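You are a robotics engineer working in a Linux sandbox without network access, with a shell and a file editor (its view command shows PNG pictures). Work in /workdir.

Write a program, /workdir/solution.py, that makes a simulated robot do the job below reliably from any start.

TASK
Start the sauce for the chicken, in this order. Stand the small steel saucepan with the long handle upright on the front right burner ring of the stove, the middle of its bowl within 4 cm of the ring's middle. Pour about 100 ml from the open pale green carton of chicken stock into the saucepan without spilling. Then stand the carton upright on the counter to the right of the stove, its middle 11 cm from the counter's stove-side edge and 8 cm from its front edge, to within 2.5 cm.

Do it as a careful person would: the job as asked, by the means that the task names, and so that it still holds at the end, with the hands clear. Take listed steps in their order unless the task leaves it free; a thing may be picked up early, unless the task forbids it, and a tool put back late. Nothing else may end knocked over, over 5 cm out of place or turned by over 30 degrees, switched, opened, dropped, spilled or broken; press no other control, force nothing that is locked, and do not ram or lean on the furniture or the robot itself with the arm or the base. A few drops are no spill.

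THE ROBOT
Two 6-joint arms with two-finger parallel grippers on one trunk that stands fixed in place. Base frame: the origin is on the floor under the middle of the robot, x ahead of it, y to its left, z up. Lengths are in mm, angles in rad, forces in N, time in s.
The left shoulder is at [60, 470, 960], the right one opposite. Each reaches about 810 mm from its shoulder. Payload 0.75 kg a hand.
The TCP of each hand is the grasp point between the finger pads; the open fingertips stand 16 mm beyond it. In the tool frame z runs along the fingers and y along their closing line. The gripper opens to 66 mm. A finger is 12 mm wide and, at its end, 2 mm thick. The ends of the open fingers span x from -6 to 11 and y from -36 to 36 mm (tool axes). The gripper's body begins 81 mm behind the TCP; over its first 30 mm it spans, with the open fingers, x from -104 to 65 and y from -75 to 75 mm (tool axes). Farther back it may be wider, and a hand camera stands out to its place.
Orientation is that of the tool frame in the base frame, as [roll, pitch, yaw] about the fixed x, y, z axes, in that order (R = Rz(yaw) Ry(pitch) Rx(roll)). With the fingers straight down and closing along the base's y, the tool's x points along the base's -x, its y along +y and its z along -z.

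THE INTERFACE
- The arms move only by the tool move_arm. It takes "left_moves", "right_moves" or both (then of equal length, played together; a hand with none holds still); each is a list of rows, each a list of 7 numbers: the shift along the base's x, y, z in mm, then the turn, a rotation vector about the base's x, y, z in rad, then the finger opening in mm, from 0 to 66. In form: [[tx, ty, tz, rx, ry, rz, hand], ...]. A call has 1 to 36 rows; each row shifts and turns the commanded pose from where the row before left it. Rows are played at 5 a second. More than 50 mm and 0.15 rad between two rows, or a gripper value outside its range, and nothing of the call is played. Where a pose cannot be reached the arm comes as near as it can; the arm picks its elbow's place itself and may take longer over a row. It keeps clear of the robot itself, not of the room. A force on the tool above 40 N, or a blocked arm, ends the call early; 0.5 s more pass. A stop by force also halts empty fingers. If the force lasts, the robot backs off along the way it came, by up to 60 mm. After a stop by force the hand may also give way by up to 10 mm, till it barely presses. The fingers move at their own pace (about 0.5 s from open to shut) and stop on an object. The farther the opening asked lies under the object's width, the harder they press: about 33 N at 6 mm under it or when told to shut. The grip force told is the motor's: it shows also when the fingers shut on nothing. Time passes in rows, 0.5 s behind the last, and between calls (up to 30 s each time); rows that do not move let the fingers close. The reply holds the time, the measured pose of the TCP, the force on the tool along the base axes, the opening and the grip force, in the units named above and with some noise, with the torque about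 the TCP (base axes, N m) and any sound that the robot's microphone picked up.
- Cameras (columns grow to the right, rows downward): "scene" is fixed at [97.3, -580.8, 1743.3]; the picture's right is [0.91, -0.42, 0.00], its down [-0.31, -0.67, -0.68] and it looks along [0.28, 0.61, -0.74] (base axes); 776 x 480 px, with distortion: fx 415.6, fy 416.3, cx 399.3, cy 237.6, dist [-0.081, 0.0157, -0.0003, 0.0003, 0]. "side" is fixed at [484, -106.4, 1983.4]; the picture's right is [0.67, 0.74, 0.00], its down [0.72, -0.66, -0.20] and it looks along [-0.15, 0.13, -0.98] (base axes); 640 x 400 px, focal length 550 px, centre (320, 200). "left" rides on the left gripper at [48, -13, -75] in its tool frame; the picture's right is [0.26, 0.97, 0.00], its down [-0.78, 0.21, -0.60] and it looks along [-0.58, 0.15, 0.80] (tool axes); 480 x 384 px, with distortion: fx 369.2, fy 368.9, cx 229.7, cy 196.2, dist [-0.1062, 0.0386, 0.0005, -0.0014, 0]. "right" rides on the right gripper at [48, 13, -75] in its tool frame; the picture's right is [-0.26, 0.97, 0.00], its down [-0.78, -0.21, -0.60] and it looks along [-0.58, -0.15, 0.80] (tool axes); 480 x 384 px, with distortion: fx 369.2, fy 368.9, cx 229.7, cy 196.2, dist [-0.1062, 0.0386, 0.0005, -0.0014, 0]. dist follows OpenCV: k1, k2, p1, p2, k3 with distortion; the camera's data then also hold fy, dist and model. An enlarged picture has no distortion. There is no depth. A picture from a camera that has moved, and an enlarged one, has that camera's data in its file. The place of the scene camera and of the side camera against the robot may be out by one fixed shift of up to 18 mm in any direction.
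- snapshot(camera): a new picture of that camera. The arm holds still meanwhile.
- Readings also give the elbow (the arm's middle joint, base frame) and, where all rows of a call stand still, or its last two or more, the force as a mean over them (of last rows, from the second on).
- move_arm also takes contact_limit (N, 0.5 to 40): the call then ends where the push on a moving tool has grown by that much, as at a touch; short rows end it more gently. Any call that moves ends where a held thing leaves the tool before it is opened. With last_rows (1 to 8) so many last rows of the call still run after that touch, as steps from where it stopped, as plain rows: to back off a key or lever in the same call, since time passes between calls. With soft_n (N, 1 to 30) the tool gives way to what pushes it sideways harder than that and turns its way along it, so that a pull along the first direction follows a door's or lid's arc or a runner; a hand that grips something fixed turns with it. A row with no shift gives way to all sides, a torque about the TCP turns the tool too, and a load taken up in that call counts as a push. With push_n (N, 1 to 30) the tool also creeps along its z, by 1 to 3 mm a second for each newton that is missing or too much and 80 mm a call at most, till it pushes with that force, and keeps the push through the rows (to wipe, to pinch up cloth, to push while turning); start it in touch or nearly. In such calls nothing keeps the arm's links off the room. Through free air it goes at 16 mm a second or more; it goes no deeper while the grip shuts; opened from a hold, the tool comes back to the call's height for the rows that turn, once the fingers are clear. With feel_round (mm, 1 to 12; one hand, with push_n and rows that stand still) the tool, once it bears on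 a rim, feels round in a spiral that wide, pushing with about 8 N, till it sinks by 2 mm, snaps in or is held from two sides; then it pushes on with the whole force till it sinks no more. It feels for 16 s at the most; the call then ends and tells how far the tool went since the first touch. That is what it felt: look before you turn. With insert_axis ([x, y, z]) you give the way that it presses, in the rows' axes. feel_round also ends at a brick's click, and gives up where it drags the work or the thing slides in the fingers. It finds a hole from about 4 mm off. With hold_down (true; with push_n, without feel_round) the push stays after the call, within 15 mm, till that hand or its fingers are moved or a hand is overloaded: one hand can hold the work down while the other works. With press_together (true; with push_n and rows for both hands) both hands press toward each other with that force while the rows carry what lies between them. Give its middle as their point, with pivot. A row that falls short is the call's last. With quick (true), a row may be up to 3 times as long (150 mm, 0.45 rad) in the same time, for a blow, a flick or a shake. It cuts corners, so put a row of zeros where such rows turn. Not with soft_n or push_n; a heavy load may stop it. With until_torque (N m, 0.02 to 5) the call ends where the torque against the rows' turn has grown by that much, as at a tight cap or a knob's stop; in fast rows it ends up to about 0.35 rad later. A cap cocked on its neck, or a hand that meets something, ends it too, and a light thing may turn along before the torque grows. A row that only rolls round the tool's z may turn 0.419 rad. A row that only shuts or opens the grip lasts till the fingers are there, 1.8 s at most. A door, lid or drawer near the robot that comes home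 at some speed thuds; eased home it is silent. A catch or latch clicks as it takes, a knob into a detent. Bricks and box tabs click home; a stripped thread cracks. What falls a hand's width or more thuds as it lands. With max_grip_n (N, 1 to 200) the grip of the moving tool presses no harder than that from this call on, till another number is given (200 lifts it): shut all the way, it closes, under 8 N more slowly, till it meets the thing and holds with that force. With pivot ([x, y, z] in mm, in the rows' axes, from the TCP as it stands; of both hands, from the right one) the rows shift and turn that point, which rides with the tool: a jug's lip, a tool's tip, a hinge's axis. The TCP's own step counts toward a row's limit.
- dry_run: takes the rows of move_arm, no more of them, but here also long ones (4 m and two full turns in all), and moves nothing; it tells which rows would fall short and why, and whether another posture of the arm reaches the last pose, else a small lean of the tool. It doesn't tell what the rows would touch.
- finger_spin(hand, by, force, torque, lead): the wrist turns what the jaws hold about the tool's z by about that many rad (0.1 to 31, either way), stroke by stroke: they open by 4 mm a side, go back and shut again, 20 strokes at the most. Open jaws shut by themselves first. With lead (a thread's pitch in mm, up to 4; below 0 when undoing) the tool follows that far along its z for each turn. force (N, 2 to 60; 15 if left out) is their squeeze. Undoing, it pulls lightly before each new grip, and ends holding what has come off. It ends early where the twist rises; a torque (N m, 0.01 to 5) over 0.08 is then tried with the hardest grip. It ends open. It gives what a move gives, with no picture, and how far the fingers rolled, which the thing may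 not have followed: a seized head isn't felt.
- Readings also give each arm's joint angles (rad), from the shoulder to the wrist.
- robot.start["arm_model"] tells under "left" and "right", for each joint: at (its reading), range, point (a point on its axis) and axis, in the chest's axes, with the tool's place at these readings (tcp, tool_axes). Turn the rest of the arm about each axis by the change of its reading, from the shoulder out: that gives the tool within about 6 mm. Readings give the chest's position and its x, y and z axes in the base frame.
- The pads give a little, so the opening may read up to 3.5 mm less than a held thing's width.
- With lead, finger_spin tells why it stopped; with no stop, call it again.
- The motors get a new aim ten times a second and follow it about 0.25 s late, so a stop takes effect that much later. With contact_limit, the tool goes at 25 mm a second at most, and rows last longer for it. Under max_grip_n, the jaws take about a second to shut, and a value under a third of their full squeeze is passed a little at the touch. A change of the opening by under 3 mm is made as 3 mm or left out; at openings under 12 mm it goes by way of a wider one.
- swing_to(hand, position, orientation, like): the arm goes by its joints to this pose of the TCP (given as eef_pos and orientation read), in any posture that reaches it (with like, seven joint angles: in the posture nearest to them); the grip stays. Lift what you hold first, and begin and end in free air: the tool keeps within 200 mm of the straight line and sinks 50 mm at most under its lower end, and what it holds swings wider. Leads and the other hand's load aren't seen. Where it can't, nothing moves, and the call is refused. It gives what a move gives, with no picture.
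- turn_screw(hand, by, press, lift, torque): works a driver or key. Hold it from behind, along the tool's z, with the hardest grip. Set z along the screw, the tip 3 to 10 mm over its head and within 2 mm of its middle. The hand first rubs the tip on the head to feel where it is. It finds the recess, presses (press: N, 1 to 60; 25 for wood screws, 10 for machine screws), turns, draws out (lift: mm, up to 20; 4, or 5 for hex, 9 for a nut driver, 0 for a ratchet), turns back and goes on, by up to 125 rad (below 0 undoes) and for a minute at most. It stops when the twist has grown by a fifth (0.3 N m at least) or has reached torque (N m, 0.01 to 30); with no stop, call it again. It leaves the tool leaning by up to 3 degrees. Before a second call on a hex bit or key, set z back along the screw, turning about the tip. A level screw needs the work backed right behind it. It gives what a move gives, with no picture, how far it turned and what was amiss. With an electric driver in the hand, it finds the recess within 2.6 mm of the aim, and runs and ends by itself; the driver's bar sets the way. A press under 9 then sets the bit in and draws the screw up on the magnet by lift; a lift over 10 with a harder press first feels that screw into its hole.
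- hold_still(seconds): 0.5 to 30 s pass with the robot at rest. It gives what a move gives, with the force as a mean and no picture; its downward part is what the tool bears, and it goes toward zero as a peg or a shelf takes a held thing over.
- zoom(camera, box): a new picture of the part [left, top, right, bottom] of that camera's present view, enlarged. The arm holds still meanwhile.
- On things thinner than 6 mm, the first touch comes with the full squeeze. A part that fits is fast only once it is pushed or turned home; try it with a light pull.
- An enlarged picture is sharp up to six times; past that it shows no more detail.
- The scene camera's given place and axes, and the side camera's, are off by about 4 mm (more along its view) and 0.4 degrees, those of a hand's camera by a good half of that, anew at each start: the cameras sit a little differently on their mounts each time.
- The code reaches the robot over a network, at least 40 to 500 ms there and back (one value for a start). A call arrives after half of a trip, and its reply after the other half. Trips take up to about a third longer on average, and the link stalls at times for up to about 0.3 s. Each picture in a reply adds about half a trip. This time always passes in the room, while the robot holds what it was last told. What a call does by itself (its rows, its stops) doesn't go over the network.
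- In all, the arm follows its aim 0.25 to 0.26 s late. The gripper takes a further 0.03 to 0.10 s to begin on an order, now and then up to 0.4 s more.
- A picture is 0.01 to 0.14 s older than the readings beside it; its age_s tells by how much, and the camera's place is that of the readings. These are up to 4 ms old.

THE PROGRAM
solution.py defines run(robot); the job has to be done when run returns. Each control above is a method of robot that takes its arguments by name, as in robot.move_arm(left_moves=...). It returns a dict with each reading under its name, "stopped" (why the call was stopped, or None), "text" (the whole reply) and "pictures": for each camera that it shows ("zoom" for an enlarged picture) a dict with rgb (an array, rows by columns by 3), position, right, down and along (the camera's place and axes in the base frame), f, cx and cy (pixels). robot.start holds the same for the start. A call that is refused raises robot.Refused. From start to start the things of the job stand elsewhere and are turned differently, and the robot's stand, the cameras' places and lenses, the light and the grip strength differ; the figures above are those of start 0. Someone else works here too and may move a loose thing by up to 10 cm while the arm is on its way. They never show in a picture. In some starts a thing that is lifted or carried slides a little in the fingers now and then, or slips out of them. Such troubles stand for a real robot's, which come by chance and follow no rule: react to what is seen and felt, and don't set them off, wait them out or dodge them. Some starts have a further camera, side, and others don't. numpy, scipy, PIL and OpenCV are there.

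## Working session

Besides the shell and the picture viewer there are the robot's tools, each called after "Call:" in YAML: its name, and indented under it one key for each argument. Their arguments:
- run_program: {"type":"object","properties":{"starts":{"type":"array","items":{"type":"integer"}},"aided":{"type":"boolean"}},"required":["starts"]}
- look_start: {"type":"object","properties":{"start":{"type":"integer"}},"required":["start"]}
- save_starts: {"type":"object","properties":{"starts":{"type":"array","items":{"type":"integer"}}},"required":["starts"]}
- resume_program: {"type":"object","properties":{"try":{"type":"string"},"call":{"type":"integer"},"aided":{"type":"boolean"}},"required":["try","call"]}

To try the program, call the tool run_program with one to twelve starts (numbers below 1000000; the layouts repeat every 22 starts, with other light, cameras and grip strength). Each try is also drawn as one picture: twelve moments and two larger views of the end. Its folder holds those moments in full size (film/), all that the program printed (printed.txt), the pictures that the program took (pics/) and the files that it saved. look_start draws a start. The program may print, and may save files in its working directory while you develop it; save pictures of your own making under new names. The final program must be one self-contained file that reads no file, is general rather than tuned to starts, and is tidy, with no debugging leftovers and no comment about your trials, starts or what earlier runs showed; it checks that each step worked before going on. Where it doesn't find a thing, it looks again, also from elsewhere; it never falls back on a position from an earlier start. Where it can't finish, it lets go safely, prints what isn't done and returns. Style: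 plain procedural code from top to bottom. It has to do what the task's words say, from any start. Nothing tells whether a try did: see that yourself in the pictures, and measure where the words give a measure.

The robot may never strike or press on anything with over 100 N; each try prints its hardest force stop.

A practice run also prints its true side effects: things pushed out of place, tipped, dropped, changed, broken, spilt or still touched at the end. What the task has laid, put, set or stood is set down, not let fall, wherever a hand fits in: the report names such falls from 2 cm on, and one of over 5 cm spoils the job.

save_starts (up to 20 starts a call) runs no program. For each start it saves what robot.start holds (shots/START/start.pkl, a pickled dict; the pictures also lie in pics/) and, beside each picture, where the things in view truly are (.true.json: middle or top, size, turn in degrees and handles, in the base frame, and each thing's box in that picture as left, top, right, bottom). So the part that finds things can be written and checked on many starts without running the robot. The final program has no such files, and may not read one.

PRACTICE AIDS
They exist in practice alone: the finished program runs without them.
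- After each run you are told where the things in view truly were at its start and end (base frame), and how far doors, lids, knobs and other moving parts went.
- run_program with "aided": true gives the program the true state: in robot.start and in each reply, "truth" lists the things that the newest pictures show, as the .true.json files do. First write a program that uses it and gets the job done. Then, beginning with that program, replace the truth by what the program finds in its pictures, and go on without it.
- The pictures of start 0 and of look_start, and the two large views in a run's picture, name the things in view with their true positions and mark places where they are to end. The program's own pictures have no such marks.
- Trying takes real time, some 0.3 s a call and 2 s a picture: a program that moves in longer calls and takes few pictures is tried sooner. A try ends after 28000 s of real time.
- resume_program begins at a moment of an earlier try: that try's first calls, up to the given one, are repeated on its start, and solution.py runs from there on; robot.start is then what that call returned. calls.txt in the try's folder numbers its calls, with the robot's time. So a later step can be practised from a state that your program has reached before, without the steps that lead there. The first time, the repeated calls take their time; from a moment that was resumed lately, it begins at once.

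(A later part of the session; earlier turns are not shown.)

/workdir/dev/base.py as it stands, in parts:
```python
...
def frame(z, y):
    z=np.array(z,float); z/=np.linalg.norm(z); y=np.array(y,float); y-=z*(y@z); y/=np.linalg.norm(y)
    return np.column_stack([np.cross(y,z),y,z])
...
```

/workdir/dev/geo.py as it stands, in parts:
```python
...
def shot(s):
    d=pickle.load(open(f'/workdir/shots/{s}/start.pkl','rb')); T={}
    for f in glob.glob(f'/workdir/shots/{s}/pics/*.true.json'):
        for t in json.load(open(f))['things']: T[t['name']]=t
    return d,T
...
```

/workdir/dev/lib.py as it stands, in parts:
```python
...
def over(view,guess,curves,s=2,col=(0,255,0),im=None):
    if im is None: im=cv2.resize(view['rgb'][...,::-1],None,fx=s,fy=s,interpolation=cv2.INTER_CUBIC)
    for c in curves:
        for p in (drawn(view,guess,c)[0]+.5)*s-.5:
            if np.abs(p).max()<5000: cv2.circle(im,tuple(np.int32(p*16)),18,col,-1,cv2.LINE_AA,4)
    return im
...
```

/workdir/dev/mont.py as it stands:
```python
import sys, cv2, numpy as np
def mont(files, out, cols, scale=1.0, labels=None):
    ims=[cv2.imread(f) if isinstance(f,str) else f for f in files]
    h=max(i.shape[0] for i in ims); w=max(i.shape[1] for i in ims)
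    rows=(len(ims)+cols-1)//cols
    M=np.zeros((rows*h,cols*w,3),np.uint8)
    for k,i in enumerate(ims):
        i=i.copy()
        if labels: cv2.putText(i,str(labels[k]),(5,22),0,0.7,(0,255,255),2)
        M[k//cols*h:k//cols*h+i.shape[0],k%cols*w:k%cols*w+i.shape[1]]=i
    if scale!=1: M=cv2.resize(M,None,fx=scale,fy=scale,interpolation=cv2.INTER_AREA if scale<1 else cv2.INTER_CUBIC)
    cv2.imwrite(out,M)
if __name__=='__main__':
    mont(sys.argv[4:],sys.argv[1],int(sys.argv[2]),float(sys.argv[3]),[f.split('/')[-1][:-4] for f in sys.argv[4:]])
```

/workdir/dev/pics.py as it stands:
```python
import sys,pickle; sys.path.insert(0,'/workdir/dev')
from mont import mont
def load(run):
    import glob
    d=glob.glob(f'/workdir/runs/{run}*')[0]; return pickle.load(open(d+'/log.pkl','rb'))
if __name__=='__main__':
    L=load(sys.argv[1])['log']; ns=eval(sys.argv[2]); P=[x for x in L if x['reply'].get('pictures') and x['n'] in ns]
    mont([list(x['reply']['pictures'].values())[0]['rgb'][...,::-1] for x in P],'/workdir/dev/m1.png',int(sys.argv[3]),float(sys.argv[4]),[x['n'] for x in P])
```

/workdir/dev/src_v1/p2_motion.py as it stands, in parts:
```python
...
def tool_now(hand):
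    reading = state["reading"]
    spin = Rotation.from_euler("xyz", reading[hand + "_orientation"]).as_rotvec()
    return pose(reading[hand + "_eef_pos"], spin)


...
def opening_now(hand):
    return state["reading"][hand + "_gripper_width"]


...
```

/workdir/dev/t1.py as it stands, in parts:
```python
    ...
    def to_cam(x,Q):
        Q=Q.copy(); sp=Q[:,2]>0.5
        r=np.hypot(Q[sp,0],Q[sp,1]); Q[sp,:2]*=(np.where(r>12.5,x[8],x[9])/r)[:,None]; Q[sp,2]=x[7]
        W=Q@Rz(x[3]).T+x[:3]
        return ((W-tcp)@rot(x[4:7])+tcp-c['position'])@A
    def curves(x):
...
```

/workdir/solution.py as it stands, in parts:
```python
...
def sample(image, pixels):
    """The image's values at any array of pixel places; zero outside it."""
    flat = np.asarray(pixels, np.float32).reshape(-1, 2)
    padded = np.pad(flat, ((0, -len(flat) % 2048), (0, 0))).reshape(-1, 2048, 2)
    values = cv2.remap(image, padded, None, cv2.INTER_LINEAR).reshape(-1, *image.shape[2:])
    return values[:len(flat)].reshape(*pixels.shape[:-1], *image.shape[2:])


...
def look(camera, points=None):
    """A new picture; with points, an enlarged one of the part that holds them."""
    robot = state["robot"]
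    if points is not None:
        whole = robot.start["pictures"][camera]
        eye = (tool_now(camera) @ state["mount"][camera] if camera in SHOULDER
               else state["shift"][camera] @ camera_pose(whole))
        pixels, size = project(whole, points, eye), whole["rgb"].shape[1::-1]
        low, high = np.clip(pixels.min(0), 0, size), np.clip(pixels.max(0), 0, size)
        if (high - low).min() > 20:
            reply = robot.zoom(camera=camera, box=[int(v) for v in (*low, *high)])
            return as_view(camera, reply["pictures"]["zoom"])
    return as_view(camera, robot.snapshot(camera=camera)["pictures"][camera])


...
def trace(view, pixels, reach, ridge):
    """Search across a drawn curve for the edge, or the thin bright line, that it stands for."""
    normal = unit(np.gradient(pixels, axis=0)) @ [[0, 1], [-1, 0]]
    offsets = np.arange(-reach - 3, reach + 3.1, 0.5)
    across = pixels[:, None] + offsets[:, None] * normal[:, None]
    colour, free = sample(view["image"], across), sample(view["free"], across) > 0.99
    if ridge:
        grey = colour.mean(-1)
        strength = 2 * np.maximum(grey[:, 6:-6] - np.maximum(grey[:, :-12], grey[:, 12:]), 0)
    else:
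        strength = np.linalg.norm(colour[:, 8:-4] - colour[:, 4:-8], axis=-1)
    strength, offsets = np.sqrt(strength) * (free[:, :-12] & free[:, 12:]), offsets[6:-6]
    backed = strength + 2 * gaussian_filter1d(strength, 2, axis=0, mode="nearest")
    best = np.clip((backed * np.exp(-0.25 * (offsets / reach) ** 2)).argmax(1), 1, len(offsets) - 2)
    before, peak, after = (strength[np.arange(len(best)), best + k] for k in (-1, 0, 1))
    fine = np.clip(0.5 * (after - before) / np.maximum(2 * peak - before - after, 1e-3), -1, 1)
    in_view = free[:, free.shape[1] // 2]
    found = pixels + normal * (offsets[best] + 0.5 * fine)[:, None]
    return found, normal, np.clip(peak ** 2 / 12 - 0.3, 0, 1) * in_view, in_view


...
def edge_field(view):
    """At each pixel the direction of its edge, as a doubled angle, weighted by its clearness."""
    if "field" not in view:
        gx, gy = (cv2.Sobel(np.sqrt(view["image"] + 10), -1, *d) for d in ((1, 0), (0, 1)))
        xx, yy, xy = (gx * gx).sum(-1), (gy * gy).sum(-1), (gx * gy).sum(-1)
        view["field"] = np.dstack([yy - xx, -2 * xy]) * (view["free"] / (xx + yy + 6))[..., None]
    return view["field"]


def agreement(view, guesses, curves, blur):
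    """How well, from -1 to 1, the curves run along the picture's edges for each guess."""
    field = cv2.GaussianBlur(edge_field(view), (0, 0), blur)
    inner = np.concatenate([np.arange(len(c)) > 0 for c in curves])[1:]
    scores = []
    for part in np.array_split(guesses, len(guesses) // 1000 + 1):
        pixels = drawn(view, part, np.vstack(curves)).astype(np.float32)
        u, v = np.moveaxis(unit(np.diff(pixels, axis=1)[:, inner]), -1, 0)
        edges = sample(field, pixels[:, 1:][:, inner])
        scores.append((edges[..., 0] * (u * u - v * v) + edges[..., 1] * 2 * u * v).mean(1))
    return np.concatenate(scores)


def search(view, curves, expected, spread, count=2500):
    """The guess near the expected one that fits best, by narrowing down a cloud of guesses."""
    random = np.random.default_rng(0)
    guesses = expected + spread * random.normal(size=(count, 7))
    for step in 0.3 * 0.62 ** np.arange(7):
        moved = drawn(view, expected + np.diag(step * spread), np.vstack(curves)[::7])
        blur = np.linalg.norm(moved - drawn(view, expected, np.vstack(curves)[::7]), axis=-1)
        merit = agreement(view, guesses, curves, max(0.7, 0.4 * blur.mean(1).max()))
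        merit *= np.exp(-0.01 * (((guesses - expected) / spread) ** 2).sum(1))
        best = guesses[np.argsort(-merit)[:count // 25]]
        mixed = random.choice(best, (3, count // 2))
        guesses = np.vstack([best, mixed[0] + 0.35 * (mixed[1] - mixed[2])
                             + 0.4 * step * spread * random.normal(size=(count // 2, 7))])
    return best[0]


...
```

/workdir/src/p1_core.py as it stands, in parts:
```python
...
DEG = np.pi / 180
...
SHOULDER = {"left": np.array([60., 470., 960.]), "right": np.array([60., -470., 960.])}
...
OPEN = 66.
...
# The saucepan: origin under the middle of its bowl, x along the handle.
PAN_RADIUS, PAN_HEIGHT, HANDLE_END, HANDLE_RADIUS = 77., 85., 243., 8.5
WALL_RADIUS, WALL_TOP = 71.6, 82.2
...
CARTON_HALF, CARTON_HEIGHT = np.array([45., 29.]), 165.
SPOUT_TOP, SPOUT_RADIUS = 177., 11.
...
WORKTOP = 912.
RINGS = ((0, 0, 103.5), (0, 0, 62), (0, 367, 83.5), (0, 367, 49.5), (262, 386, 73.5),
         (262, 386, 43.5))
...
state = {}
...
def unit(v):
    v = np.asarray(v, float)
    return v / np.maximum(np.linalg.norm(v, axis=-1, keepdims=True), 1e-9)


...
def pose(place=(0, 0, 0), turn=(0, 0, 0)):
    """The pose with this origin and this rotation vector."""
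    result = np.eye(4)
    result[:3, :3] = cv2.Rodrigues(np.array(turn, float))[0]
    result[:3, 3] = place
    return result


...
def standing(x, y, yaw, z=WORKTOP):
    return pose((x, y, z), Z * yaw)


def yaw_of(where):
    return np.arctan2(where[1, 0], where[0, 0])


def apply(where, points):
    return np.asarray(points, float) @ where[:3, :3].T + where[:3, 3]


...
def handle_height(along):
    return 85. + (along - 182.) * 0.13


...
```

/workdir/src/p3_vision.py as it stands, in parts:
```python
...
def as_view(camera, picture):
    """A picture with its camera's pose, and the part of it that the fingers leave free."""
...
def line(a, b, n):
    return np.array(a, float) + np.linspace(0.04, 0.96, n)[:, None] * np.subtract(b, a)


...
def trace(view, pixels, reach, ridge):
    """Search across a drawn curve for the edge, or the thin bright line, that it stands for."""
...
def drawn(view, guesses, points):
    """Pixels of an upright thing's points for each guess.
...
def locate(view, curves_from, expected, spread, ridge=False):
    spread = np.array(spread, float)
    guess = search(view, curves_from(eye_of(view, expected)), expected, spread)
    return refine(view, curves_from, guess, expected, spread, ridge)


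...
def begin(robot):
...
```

```bash
cd /workdir && cat > dev/t9.py <<'EOF'
exec(open('/workdir/dev/lib.py').read())
def fview(start):
    class R: pass
    R.start=start; begin(R); v=as_view('right',start['pictures']['right']); m=state['given mount']['right']
    return dict(v,eye=m,pivot=m[:3,3],free=np.ones_like(v['free'])),opening_now('right')/2
def fc(p,w):
    a,b,zt,c,d,e,g=p
    return [line((a,-w,zt),(c,-w,-20),30),line((a,-w,zt),(b,-w,zt),10),line((b,-w,zt),(d,-w,-35),40),
            line((a,w,zt),(b,w,zt),10),line((b,w,zt),(d,w,-35),40),line((a,w+e,zt),(17,w+g,-15),25)]
p=np.array([10,0,16,20,-9,1,14.]); V=[fview(shot(s)[0]) for s in range(40)]
sp=np.array([2.2,2.2,2.2,1e-4,.004,.004,.004]); G=[]
for it in range(3):
    G=[locate(v,lambda e:fc(p,w),np.zeros(7),sp*(1.5 if it==0 else 1)) for v,w in V]
    sh=np.array([g[1] for g in G]); A=np.array([g[0] for g in G]); print(p,np.median(sh),A.mean(0)[:3],A.std(0)[:3],A.std(0)[4:]/DEG)
    for reach in (8,4,2):
        obs=[[trace(v,drawn(v,A[i],c)[0],reach,False) for c in fc(p,w)] for i,(v,w) in enumerate(V)]
        obs=[list(map(np.concatenate,zip(*o))) for o in obs]
        def r1(p,g,i): v,w=V[i]; f,n,wt,_=obs[i]; return np.r_[.5*wt*((drawn(v,g,np.vstack(fc(p,w)))[0]-f)*n).sum(1),g/sp]
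        # Schur-style Gauss-Newton
        for k in range(3):
            H=np.eye(7)*1e-3; H[2,2]=100; b=np.zeros(7); b[2]=100*(16-p[2]); keep=[]
            for i in range(40):
                r=r1(p,A[i],i); W=1/np.hypot(1,r/.5); W[-7:]=1
                Jp=np.array([(r1(p+1e-3*e,A[i],i)-r)/1e-3 for e in np.eye(7)]).T*W[:,None]; Jg=np.array([(r1(p,A[i]+1e-3*sp*e,i)-r)/(1e-3*s) for e,s in zip(np.eye(7),sp)]).T*W[:,None]
                K=np.linalg.pinv(Jg); Jr=Jp-Jg@K@Jp; H+=Jr.T@Jr; b-=Jr.T@(r*W); keep.append((K,Jp,r*W))
            dp=np.linalg.solve(H,b); p=p+dp
            for i,(K,Jp,r) in enumerate(keep): A[i]-=K@(r+Jp@dp)
print(p); print(np.c_[A[:,:3],sh].round(1).tolist())
mont([over(V[i][0],A[i],fc(p,V[i][1]),s=1) for i in list(np.argsort(sh)[:6])+[0,1]],'dev/m1.png',4,1)
EOF
time python3 dev/t9.py
```

```text
[10.  0. 16. 20. -9.  1. 14.] 0.7022622538751571 [-1.14  1.73 -0.7 ] [2.36 1.24 1.91] [0.12 0.12 0.16]
[  9.71  -0.43  15.96  20.76 -10.46  -0.41   9.61] 0.8387096774193549 [-0.15  1.13 -0.15] [1.89 1.24 1.73] [0.08 0.09 0.1 ]
[  9.66  -0.47  15.99  20.73 -10.64  -0.28   9.61] 0.8354838709677419 [-0.08  1.09 -0.27] [1.89 1.24 1.73] [0.08 0.09 0.1 ]
[  9.66  -0.47  15.99  20.73 -10.66  -0.27   9.61]
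[[0.7, 2.2, -1.6, 0.9], [3.0, -1.0, -0.2, 0.7], [0.4, 1.1, 0.1, 0.9], [1.5, 1.3, -1.0, 0.8], [0.1, -0.4, 1.1, 0.8], [-1.3, 1.7, -0.4, 0.8], [2.2, -0.4, -3.6, 0.9], [1.3, 1.7, -1.3, 0.8], [1.6, 2.7, -3.0, 0.9], [1.7, 2.1, -2.4, 0.9], [-2.1, 0.7, 2.9, 0.7], [-0.1, 1.8, 0.0, 0.9], [-0.3, 0.1, -0.8, 0.8], [-1.1, 1.9, -0.8, 0.7], [0.8, 1.0, -0.3, 0.9], [-0.5, 1.1, 0.9, 0.9], [1.0, 2.9, 2.0, 0.8], [1.4, 2.6, -0.9, 0.8], [1.4, 3.4, -0.0, 0.8], [2.1, 2.5, -2.4, 0.9], [-2.1, 0.0, 1.5, 0.8], [-3.1, -2.5, -1.0, 0.8], [1.2, 1.9, -1.4, 0.9], [-2.5, 1.3, 1.6, 0.8], [-1.4, 1.0, 2.3, 0.8], [2.8, 0.3, -1.5, 0.7], [1.2, 1.2, 0.4, 0.8], [-1.3, 1.6, -0.3, 0.7], [-2.4, 0.8, 1.4, 0.9], [-1.4, 0.7, -1.1, 0.9], [1.5, 2.2, -1.4, 0.8], [-3.7, 0.0, 2.8, 0.9], [2.7, 0.8, -0.0, 0.7], [-1.4, 0.1, 0.6, 0.9], [-2.8, 0.4, 2.2, 0.8], [-1.3, -1.3, 3.0, 0.7], [-3.5, 0.2, -2.3, 0.6], [1.1, 2.3, -2.8, 0.8], [-2.3, 2.7, 2.4, 0.8], [1.9, 1.5, -2.1, 0.9]]
real	1m10.601s
user	1m7.130s
sys	0m5.332s
```

View /workdir/dev/m1.png

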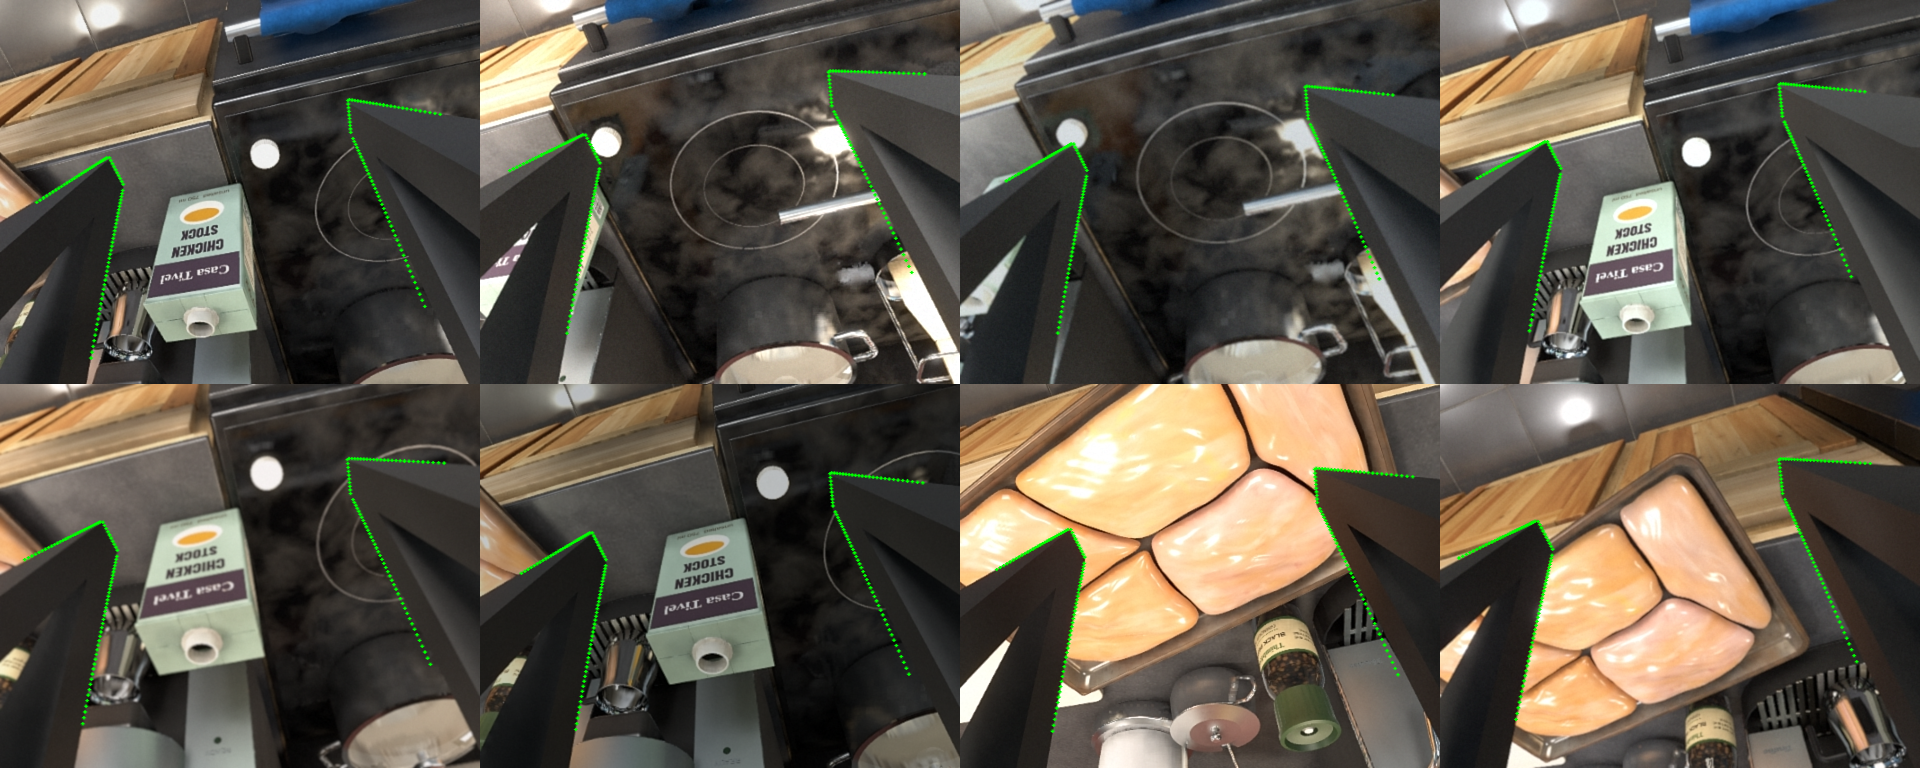

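```bash
cd /workdir && cat > src/p3_vision.py <<'EOF'
# ---------------------------------------------------------------- pictures

def camera_pose(picture):
    u, _, vt = np.linalg.svd(np.column_stack([picture[k] for k in ("right", "down", "along")]))
    result = pose(picture["position"])
    result[:3, :3] = u @ vt
    return result


def project(view, points):
    seen = apply(np.linalg.inv(view["eye"]), points)
    x, y = np.moveaxis(np.clip(seen[..., :2] / np.maximum(seen[..., 2:], 5), -1.5, 1.5), -1, 0)
    k1, k2, p1, p2, k3 = view.get("dist", np.zeros(5))
    r2 = x * x + y * y
    k = 1 + r2 * (k1 + r2 * (k2 + r2 * k3))
    u = view["cx"] + view["f"] * (x * k + 2 * p1 * x * y + p2 * (r2 + 2 * x * x))
    v = view["cy"] + view.get("fy", view["f"]) * (y * k + p1 * (r2 + 2 * y * y) + 2 * p2 * x * y)
    return np.stack([u, v], -1) - 0.5


def sample(image, pixels):
    """The image's values at any array of pixel places; zero outside it."""
    flat = np.asarray(pixels, np.float32).reshape(-1, 2)
    padded = np.pad(flat, ((0, -len(flat) % 2048), (0, 0))).reshape(-1, 2048, 2)
    values = cv2.remap(image, padded, None, cv2.INTER_LINEAR).reshape(-1, *image.shape[2:])
    return values[:len(flat)].reshape(*pixels.shape[:-1], *image.shape[2:])


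def finger_hull(side, opening):
    inner = opening / 2 - 2
    return np.array([(x, side * (inner + y), z) for z, xs, ys in
                     ((18, (-3, 12), (0, 6)), (-45, (-16, 30), (0, 30))) for x in xs for y in ys])


def as_view(camera, picture):
    """A picture with its camera's corrected pose, and the part that the fingers leave free."""
    view = dict(picture, camera=camera, eye=camera_pose(picture) @ state["correction"][camera])
    view["image"] = cv2.GaussianBlur(picture["rgb"].astype(np.float32), (0, 0), 0.8)
    view["free"] = np.ones(picture["rgb"].shape[:2], np.float32)
    view["pivot"] = view["eye"][:3, 3]
    if camera in SHOULDER:
        tool = camera_pose(picture) @ np.linalg.inv(state["mount"][camera])
        view["pivot"] = tool[:3, 3]
        for side in (-1, 1):
            hull = project(view, apply(tool, finger_hull(side, opening_now(camera))))
            cv2.fillConvexPoly(view["free"], cv2.convexHull(hull.astype(np.int32)), 0)
    return view


def look(camera, points=None):
    """A new picture; with points, an enlarged one of the part that holds them."""
    robot = state["robot"]
    if points is not None:
        whole = robot.start["pictures"][camera]
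        eye = tool_now(camera) @ state["mount"][camera] if camera in SHOULDER else camera_pose(whole)
        pixels = project(dict(whole, eye=eye @ state["correction"][camera]), points)
        size = whole["rgb"].shape[1::-1]
        low, high = np.clip(pixels.min(0), 0, size), np.clip(pixels.max(0), 0, size)
        if (high - low).min() > 20:
            reply = robot.zoom(camera=camera, box=[int(v) for v in (*low, *high)])
            return as_view(camera, reply["pictures"]["zoom"])
    return as_view(camera, robot.snapshot(camera=camera)["pictures"][camera])


# ---------------------------------------------------------------- fitting outlines to pictures
# A guess has seven numbers: an upright thing's place and yaw, and the turn by which the camera
# (for a hand's camera, the whole hand) is off its reading.

def guess_of(where, error=(0, 0, 0)):
    return np.r_[where[:3, 3], yaw_of(where), error]


def pose_of(guess):
    return pose(guess[:3], Z * guess[3])


def eye_in(view, guess):
    """The camera's pose in the frame of the guessed thing."""
    eye = pose(view["pivot"], guess[4:]) @ pose(-view["pivot"]) @ view["eye"]
    return np.linalg.inv(pose_of(guess)) @ eye


def drawn(view, guesses, points):
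    """The pixels of a thing's points for each guess."""
    guesses = np.atleast_2d(guesses)
    undo = Rotation.from_rotvec(-guesses[:, 4:])
    axes = (undo * Rotation.from_rotvec(guesses[:, 3:4] * Z)).as_matrix()
    origin = undo.apply(guesses[:, :3] - view["pivot"]) + view["pivot"]
    return project(view, points @ axes.transpose(0, 2, 1) + origin[:, None])


def edge_field(view):
    """At each pixel the direction of its edge, as a doubled angle, weighted by its clearness."""
    if "field" not in view:
        gx, gy = (cv2.Sobel(np.sqrt(view["image"] + 10), -1, *d) for d in ((1, 0), (0, 1)))
        xx, yy, xy = (gx * gx).sum(-1), (gy * gy).sum(-1), (gx * gy).sum(-1)
        view["field"] = np.dstack([yy - xx, -2 * xy]) * (view["free"] / (xx + yy + 6))[..., None]
    return view["field"]


def agreement(view, guesses, curves, blur):
    """How well, from -1 to 1, the curves run along the picture's edges for each guess."""
    field = cv2.GaussianBlur(edge_field(view), (0, 0), max(blur, 0.7))
    inner = np.concatenate([np.arange(len(curve)) > 0 for curve in curves])[1:]
    scores = []
    for part in np.array_split(guesses, len(guesses) // 1000 + 1):
        pixels = drawn(view, part, np.vstack(curves)).astype(np.float32)
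        u, v = np.moveaxis(unit(np.diff(pixels, axis=1)[:, inner]), -1, 0)
        edges = sample(field, pixels[:, 1:][:, inner])
        scores.append((edges[..., 0] * (u * u - v * v) + edges[..., 1] * 2 * u * v).mean(1))
    return np.concatenate(scores)


def search(view, curves, expected, spread, count=2500):
    """The guess near the expected one that fits best, by narrowing down a cloud of guesses."""
    random, points = np.random.default_rng(0), np.vstack(curves)
    moved = drawn(view, expected + np.diag(spread), points) - drawn(view, expected, points)
    unsure = np.median(np.linalg.norm(moved, axis=-1), axis=1).max()
    guesses = expected + spread * random.normal(size=(count, 7))
    for step in 0.12 * 0.62 ** np.arange(7):
        merit = agreement(view, guesses, curves, step * unsure)
        merit *= np.exp(-0.01 * (((guesses - expected) / spread) ** 2).sum(1))
        best = guesses[np.argsort(-merit)[:count // 25]]
        mixed = random.choice(best, (3, count // 2))
        scatter = 0.35 * (mixed[1] - mixed[2]) + step * spread * random.normal(size=mixed[0].shape)
        guesses = np.vstack([best, mixed[0] + scatter])
    return best[0]


def trace(view, pixels, reach, thin):
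    """Search across a drawn curve for the edge, or the thin bright line, that it stands for."""
    normal = unit(np.gradient(pixels, axis=0)) @ [[0, 1], [-1, 0]]
    offsets = np.arange(-reach - 3, reach + 3.1, 0.5)
    across = pixels[:, None] + offsets[:, None] * normal[:, None]
    colour, free = sample(view["image"], across), sample(view["free"], across) > 0.99
    if thin:
        grey = colour.mean(-1)
        strength = 2 * np.maximum(grey[:, 6:-6] - np.maximum(grey[:, :-12], grey[:, 12:]), 0)
    else:
        strength = np.linalg.norm(colour[:, 8:-4] - colour[:, 4:-8], axis=-1)
    strength, offsets = np.sqrt(strength) * (free[:, :-12] & free[:, 12:]), offsets[6:-6]
    backed = strength + 2 * gaussian_filter1d(strength, 2, axis=0, mode="nearest")
    best = (backed * np.exp(-0.25 * (offsets / reach) ** 2)).argmax(1).clip(1, len(offsets) - 2)
    before, peak, after = (strength[np.arange(len(best)), best + k] for k in (-1, 0, 1))
    fine = np.clip(0.5 * (after - before) / np.maximum(2 * peak - before - after, 1e-3), -1, 1)
    in_view = free[:, free.shape[1] // 2]
    found = pixels + normal * (offsets[best] + 0.5 * fine)[:, None]
    return found, normal, np.clip(peak ** 2 / 12 - 0.3, 0, 1) * in_view, in_view


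def refine(view, outline, guess, expected, spread):
    """Lay an outline exactly on the edges near it; also gives the share of it that lies on one."""
    for reach in (4, 3, 2):
        curves = outline(eye_in(view, guess)[:3, 3])
        traced = [trace(view, drawn(view, guess, curve)[0], reach, outline is ring_outline)
                  for curve in curves]
        found, normal, weight, in_view = map(np.concatenate, zip(*traced))

        def gaps(guess):
            return ((drawn(view, guess, np.vstack(curves))[0] - found) * normal).sum(1)

        for scale in (reach / 2, reach / 3):
            trust = 0.5 * weight / np.hypot(1, gaps(guess) / scale)
            guess = least_squares(lambda g: np.r_[trust * gaps(g), (g - expected) / spread], guess,
                                  x_scale=spread, max_nfev=4).x
    on_edge = (np.abs(gaps(guess)) < 1.3) & (weight > 0.3)
    return guess, on_edge.sum() / max(in_view.sum(), 0.4 * len(in_view))


def locate(view, outline, expected, spread):
    """The best guess within about `spread` of the expected one, and its share on edges."""
    spread = np.maximum(spread, 1e-5)
    guess = search(view, outline(eye_in(view, expected)[:3, 3]), expected, spread)
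    return refine(view, outline, guess, expected, spread)


def likely_places(view, outline, middle, half, yaws, count):
    """The best few separate guesses from a sweep over a patch of the worktop."""
    step = 5.
    xs, ys = np.meshgrid(*[np.arange(m - h, m + h + 1, step) for m, h in zip(middle, half)])
    blur = 0.4 * step * view["f"] / np.linalg.norm(view["eye"][:3, 3] - (*middle[:2], WORKTOP))
    guesses, scores = [], []
    for yaw in yaws:
        central = guess_of(standing(*middle[:2], yaw))
        guesses.append(np.tile(central, (xs.size, 1)))
        guesses[-1][:, :2] = np.column_stack([xs.ravel(), ys.ravel()])
        curves = [curve[::2] for curve in outline(eye_in(view, central)[:3, 3])]
        scores.append(agreement(view, guesses[-1], curves, blur))
    guesses, scores, chosen = np.vstack(guesses), np.concatenate(scores), []
    for _ in range(count):
        chosen.append(guesses[scores.argmax()])
        scores[np.linalg.norm(guesses[:, :2] - chosen[-1][:2], axis=1) < 16] = -1
    return chosen


# ---------------------------------------------------------------- outlines, as seen from `eye`

def line(a, b, n):
    return np.array(a, float) + np.linspace(0.04, 0.96, n)[:, None] * np.subtract(b, a)


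def arc(radius, height, n, middle=0., half=3.1):
    t = middle + np.linspace(-half, half, n)
    return np.column_stack([radius * np.cos(t), radius * np.sin(t), np.full(n, height)])


def ring_outline(eye):
    return [arc(radius, 0, int(0.8 * radius)) + (x, y, 0) for x, y, radius in RINGS]


def rim_outline(eye):
    return [arc(PAN_RADIUS, PAN_HEIGHT, 90), arc(WALL_RADIUS, WALL_TOP, 90)]


def handle_outline(eye):
    axis = line((100, 0, handle_height(100)), (HANDLE_END, 0, handle_height(HANDLE_END)), 40)
    across = HANDLE_RADIUS * unit(np.cross(axis[-1] - axis[0], eye - axis[0]))
    return [axis + across, axis - across]


def pan_outline(eye):
    return rim_outline(eye) + handle_outline(eye)


def carton_outline(eye):
    """The carton's silhouette, and the mouth of its spout."""
    corners = CARTON_HALF * [(1, 1), (-1, 1), (-1, -1), (1, -1)]
    facing = [eye[1] > CARTON_HALF[1], eye[0] < -CARTON_HALF[0],
              eye[1] < -CARTON_HALF[1], eye[0] > CARTON_HALF[0]]
    curves = [arc(SPOUT_RADIUS, SPOUT_TOP, 24)] if eye[2] > SPOUT_TOP + 15 else []
    for k in range(4):
        a, b = corners[k], corners[(k + 1) % 4]
        if facing[k]:
            curves.append(line((*a, 0), (*b, 0), 12))
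        if facing[k] != (eye[2] > CARTON_HEIGHT):
            curves.append(line((*a, CARTON_HEIGHT), (*b, CARTON_HEIGHT), 24))
        if facing[k] != facing[k - 1]:
            curves.append(line((*a, 0), (*a, CARTON_HEIGHT), 40))
    return curves


def finger_outline(eye):
    """The right hand's open fingers, in its tool frame."""
    far, near = 1 - OPEN / 2, 1 + OPEN / 2
    edges = [((9.7, far, 16), (20.7, far, -20), 30), ((9.7, near, 16), (17, near + 9.6, -15), 25)]
    for y in (far, near):
        edges += [((9.7, y, 16), (-0.5, y, 16), 10), ((-0.5, y, 16), (-10.7, y, -35), 40)]
    return [line(*edge) for edge in edges]


def begin(robot):
    pictures = robot.start["pictures"]
    state.clear()
    state.update(robot=robot, reading=robot.start, grip=dict.fromkeys(SHOULDER, OPEN),
                 correction={camera: np.eye(4) for camera in pictures})
    state["mount"] = {hand: np.linalg.inv(tool_now(hand)) @ camera_pose(pictures[hand])
                      for hand in SHOULDER}


EOF
sed -i 's/243., 8.5$/243., 7.5/' src/p1_core.py
cat > dev/t10.py <<'EOF'
exec(open('/workdir/dev/lib.py').read())
def truth_state(T):
    B=T['front right burner']['top']; p=T['small saucepan']; c=T['stock carton']; y=p['yaw']*DEG
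    return standing(B[0],B[1],0),standing(p['centre'][0]-84*np.cos(y),p['centre'][1]-84*np.sin(y),y),standing(*c['centre'][:2],c['yaw']*DEG+np.pi)
if __name__=='__main__':
  for s in range(int(sys.argv[1]),int(sys.argv[2])):
    d,T=shot(s)
    class R: start=d
    begin(R); S,P,C=truth_state(T); v=as_view('scene',d['pictures']['scene']); t=time.time()
    c=likely_places(v,ring_outline,(550,-50),(250,550),[0],3)
    f=[locate(v,ring_outline,g,[4,4,8,0,.004,.004,.004]) for g in c]
    print(s,' | '.join(f"{(g[:3]-S[:3,3]).round()} {sh:.2f} {agreement(v,g[None],ring_outline(0),.7)[0]:.2f}" for g,sh in f),round(time.time()-t,1),flush=True)
EOF
(python3 dev/t10.py 0 11 > /tmp/a.txt & python3 dev/t10.py 11 22 > /tmp/b.txt; wait; cat /tmp/a.txt /tmp/b.txt)
```

```text
0 [ 39. 215.   3.] 0.14 0.17 | [  34. -133.    0.] 0.17 0.15 | [171. 229.  -0.] 0.17 0.15 3.9
1 [  1. -15.   9.] 0.70 0.41 | [  61. -361.   -0.] 0.12 0.18 | [-9. 30. -1.] 0.22 0.17 3.8
2 [ 226. -610.    2.] 0.04 0.13 | [ 91. 135.   3.] 0.18 0.15 | [-110.  130.    3.] 0.13 0.12 3.8
3 [  2. -13.  -5.] 0.58 0.27 | [  0. 321.   1.] 0.21 0.14 | [-36. 301.   2.] 0.17 0.13 3.7
4 [10.  0. -1.] 0.55 0.27 | [ 88. 110.   0.] 0.16 0.15 | [ 86. 384.  -2.] 0.14 0.18 3.8
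5 [-5. -3.  1.] 0.57 0.25 | [ -34. -165.    3.] 0.19 0.14 | [ 41. 375.  -1.] 0.19 0.15 3.2
6 [-15.  -1.   3.] 0.71 0.31 | [-86. 140.  -2.] 0.20 0.15 | [-95. 133.  -4.] 0.13 0.15 3.8
7 [ -5. -12.   1.] 0.63 0.37 | [ 23. 356.   1.] 0.17 0.17 | [ 22. 215.  -7.] 0.11 0.15 4.0
8 [ -4. -11.   4.] 0.64 0.28 | [ 24. 211.   3.] 0.17 0.14 | [  20. -175.   -1.] 0.13 0.17 4.0
9 [-8. -5. -2.] 0.85 0.19 | [-127. -285.    0.] 0.13 0.19 | [ -45. -165.   -2.] 0.12 0.13 4.0
10 [  1. -14.  -1.] 0.31 0.14 | [ 35. 341.   2.] 0.15 0.13 | [-7. -1. -6.] 0.34 0.14 3.8
11 [-1. 10. -1.] 0.60 0.24 | [ -27. -276.   -2.] 0.19 0.16 | [-123. -469.   -2.] 0.13 0.12 3.9
12 [-8. -1.  1.] 0.65 0.35 | [  41. -343.    2.] 0.14 0.18 | [-46. 240.  -5.] 0.14 0.16 3.7
13 [ -5. -15.  -2.] 0.55 0.28 | [-25. 355.  -2.] 0.15 0.23 | [-22. 337.   7.] 0.13 0.23 3.7
14 [-6. -7. -2.] 0.56 0.36 | [  1. 355.   2.] 0.11 0.16 | [-13. -10.   1.] 0.55 0.37 2.7
15 [  0. -23.  -5.] 0.56 0.25 | [   6. -209.    3.] 0.17 0.17 | [  16. -220.    5.] 0.12 0.18 2.6
16 [  8. -17.  -1.] 0.55 0.22 | [ 64. 370.  -2.] 0.20 0.18 | [ 48. 351.   5.] 0.19 0.19 2.8
17 [-18. -27.   2.] 0.50 0.17 | [ 34. 206.   2.] 0.12 0.17 | [210.   5.  -1.] 0.15 0.18 3.4
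18 [ -4. -18.  -1.] 0.60 0.31 | [ 45. 351.   1.] 0.23 0.21 | [ 61. 352.  -1.] 0.23 0.20 2.9
19 [-14.   8.  -2.] 0.81 0.24 | [-110. -280.    6.] 0.12 0.15 | [-139. -495.   -1.] 0.12 0.12 4.1
20 [-8.  8. -6.] 0.73 0.36 | [29. 11.  2.] 0.12 0.13 | [-106. -289.    8.] 0.17 0.14 4.0
21 [ 1. 13. -3.] 0.77 0.43 | [ -88. -260.   -2.] 0.10 0.14 | [ -93. -465.    4.] 0.15 0.10 4.1
```

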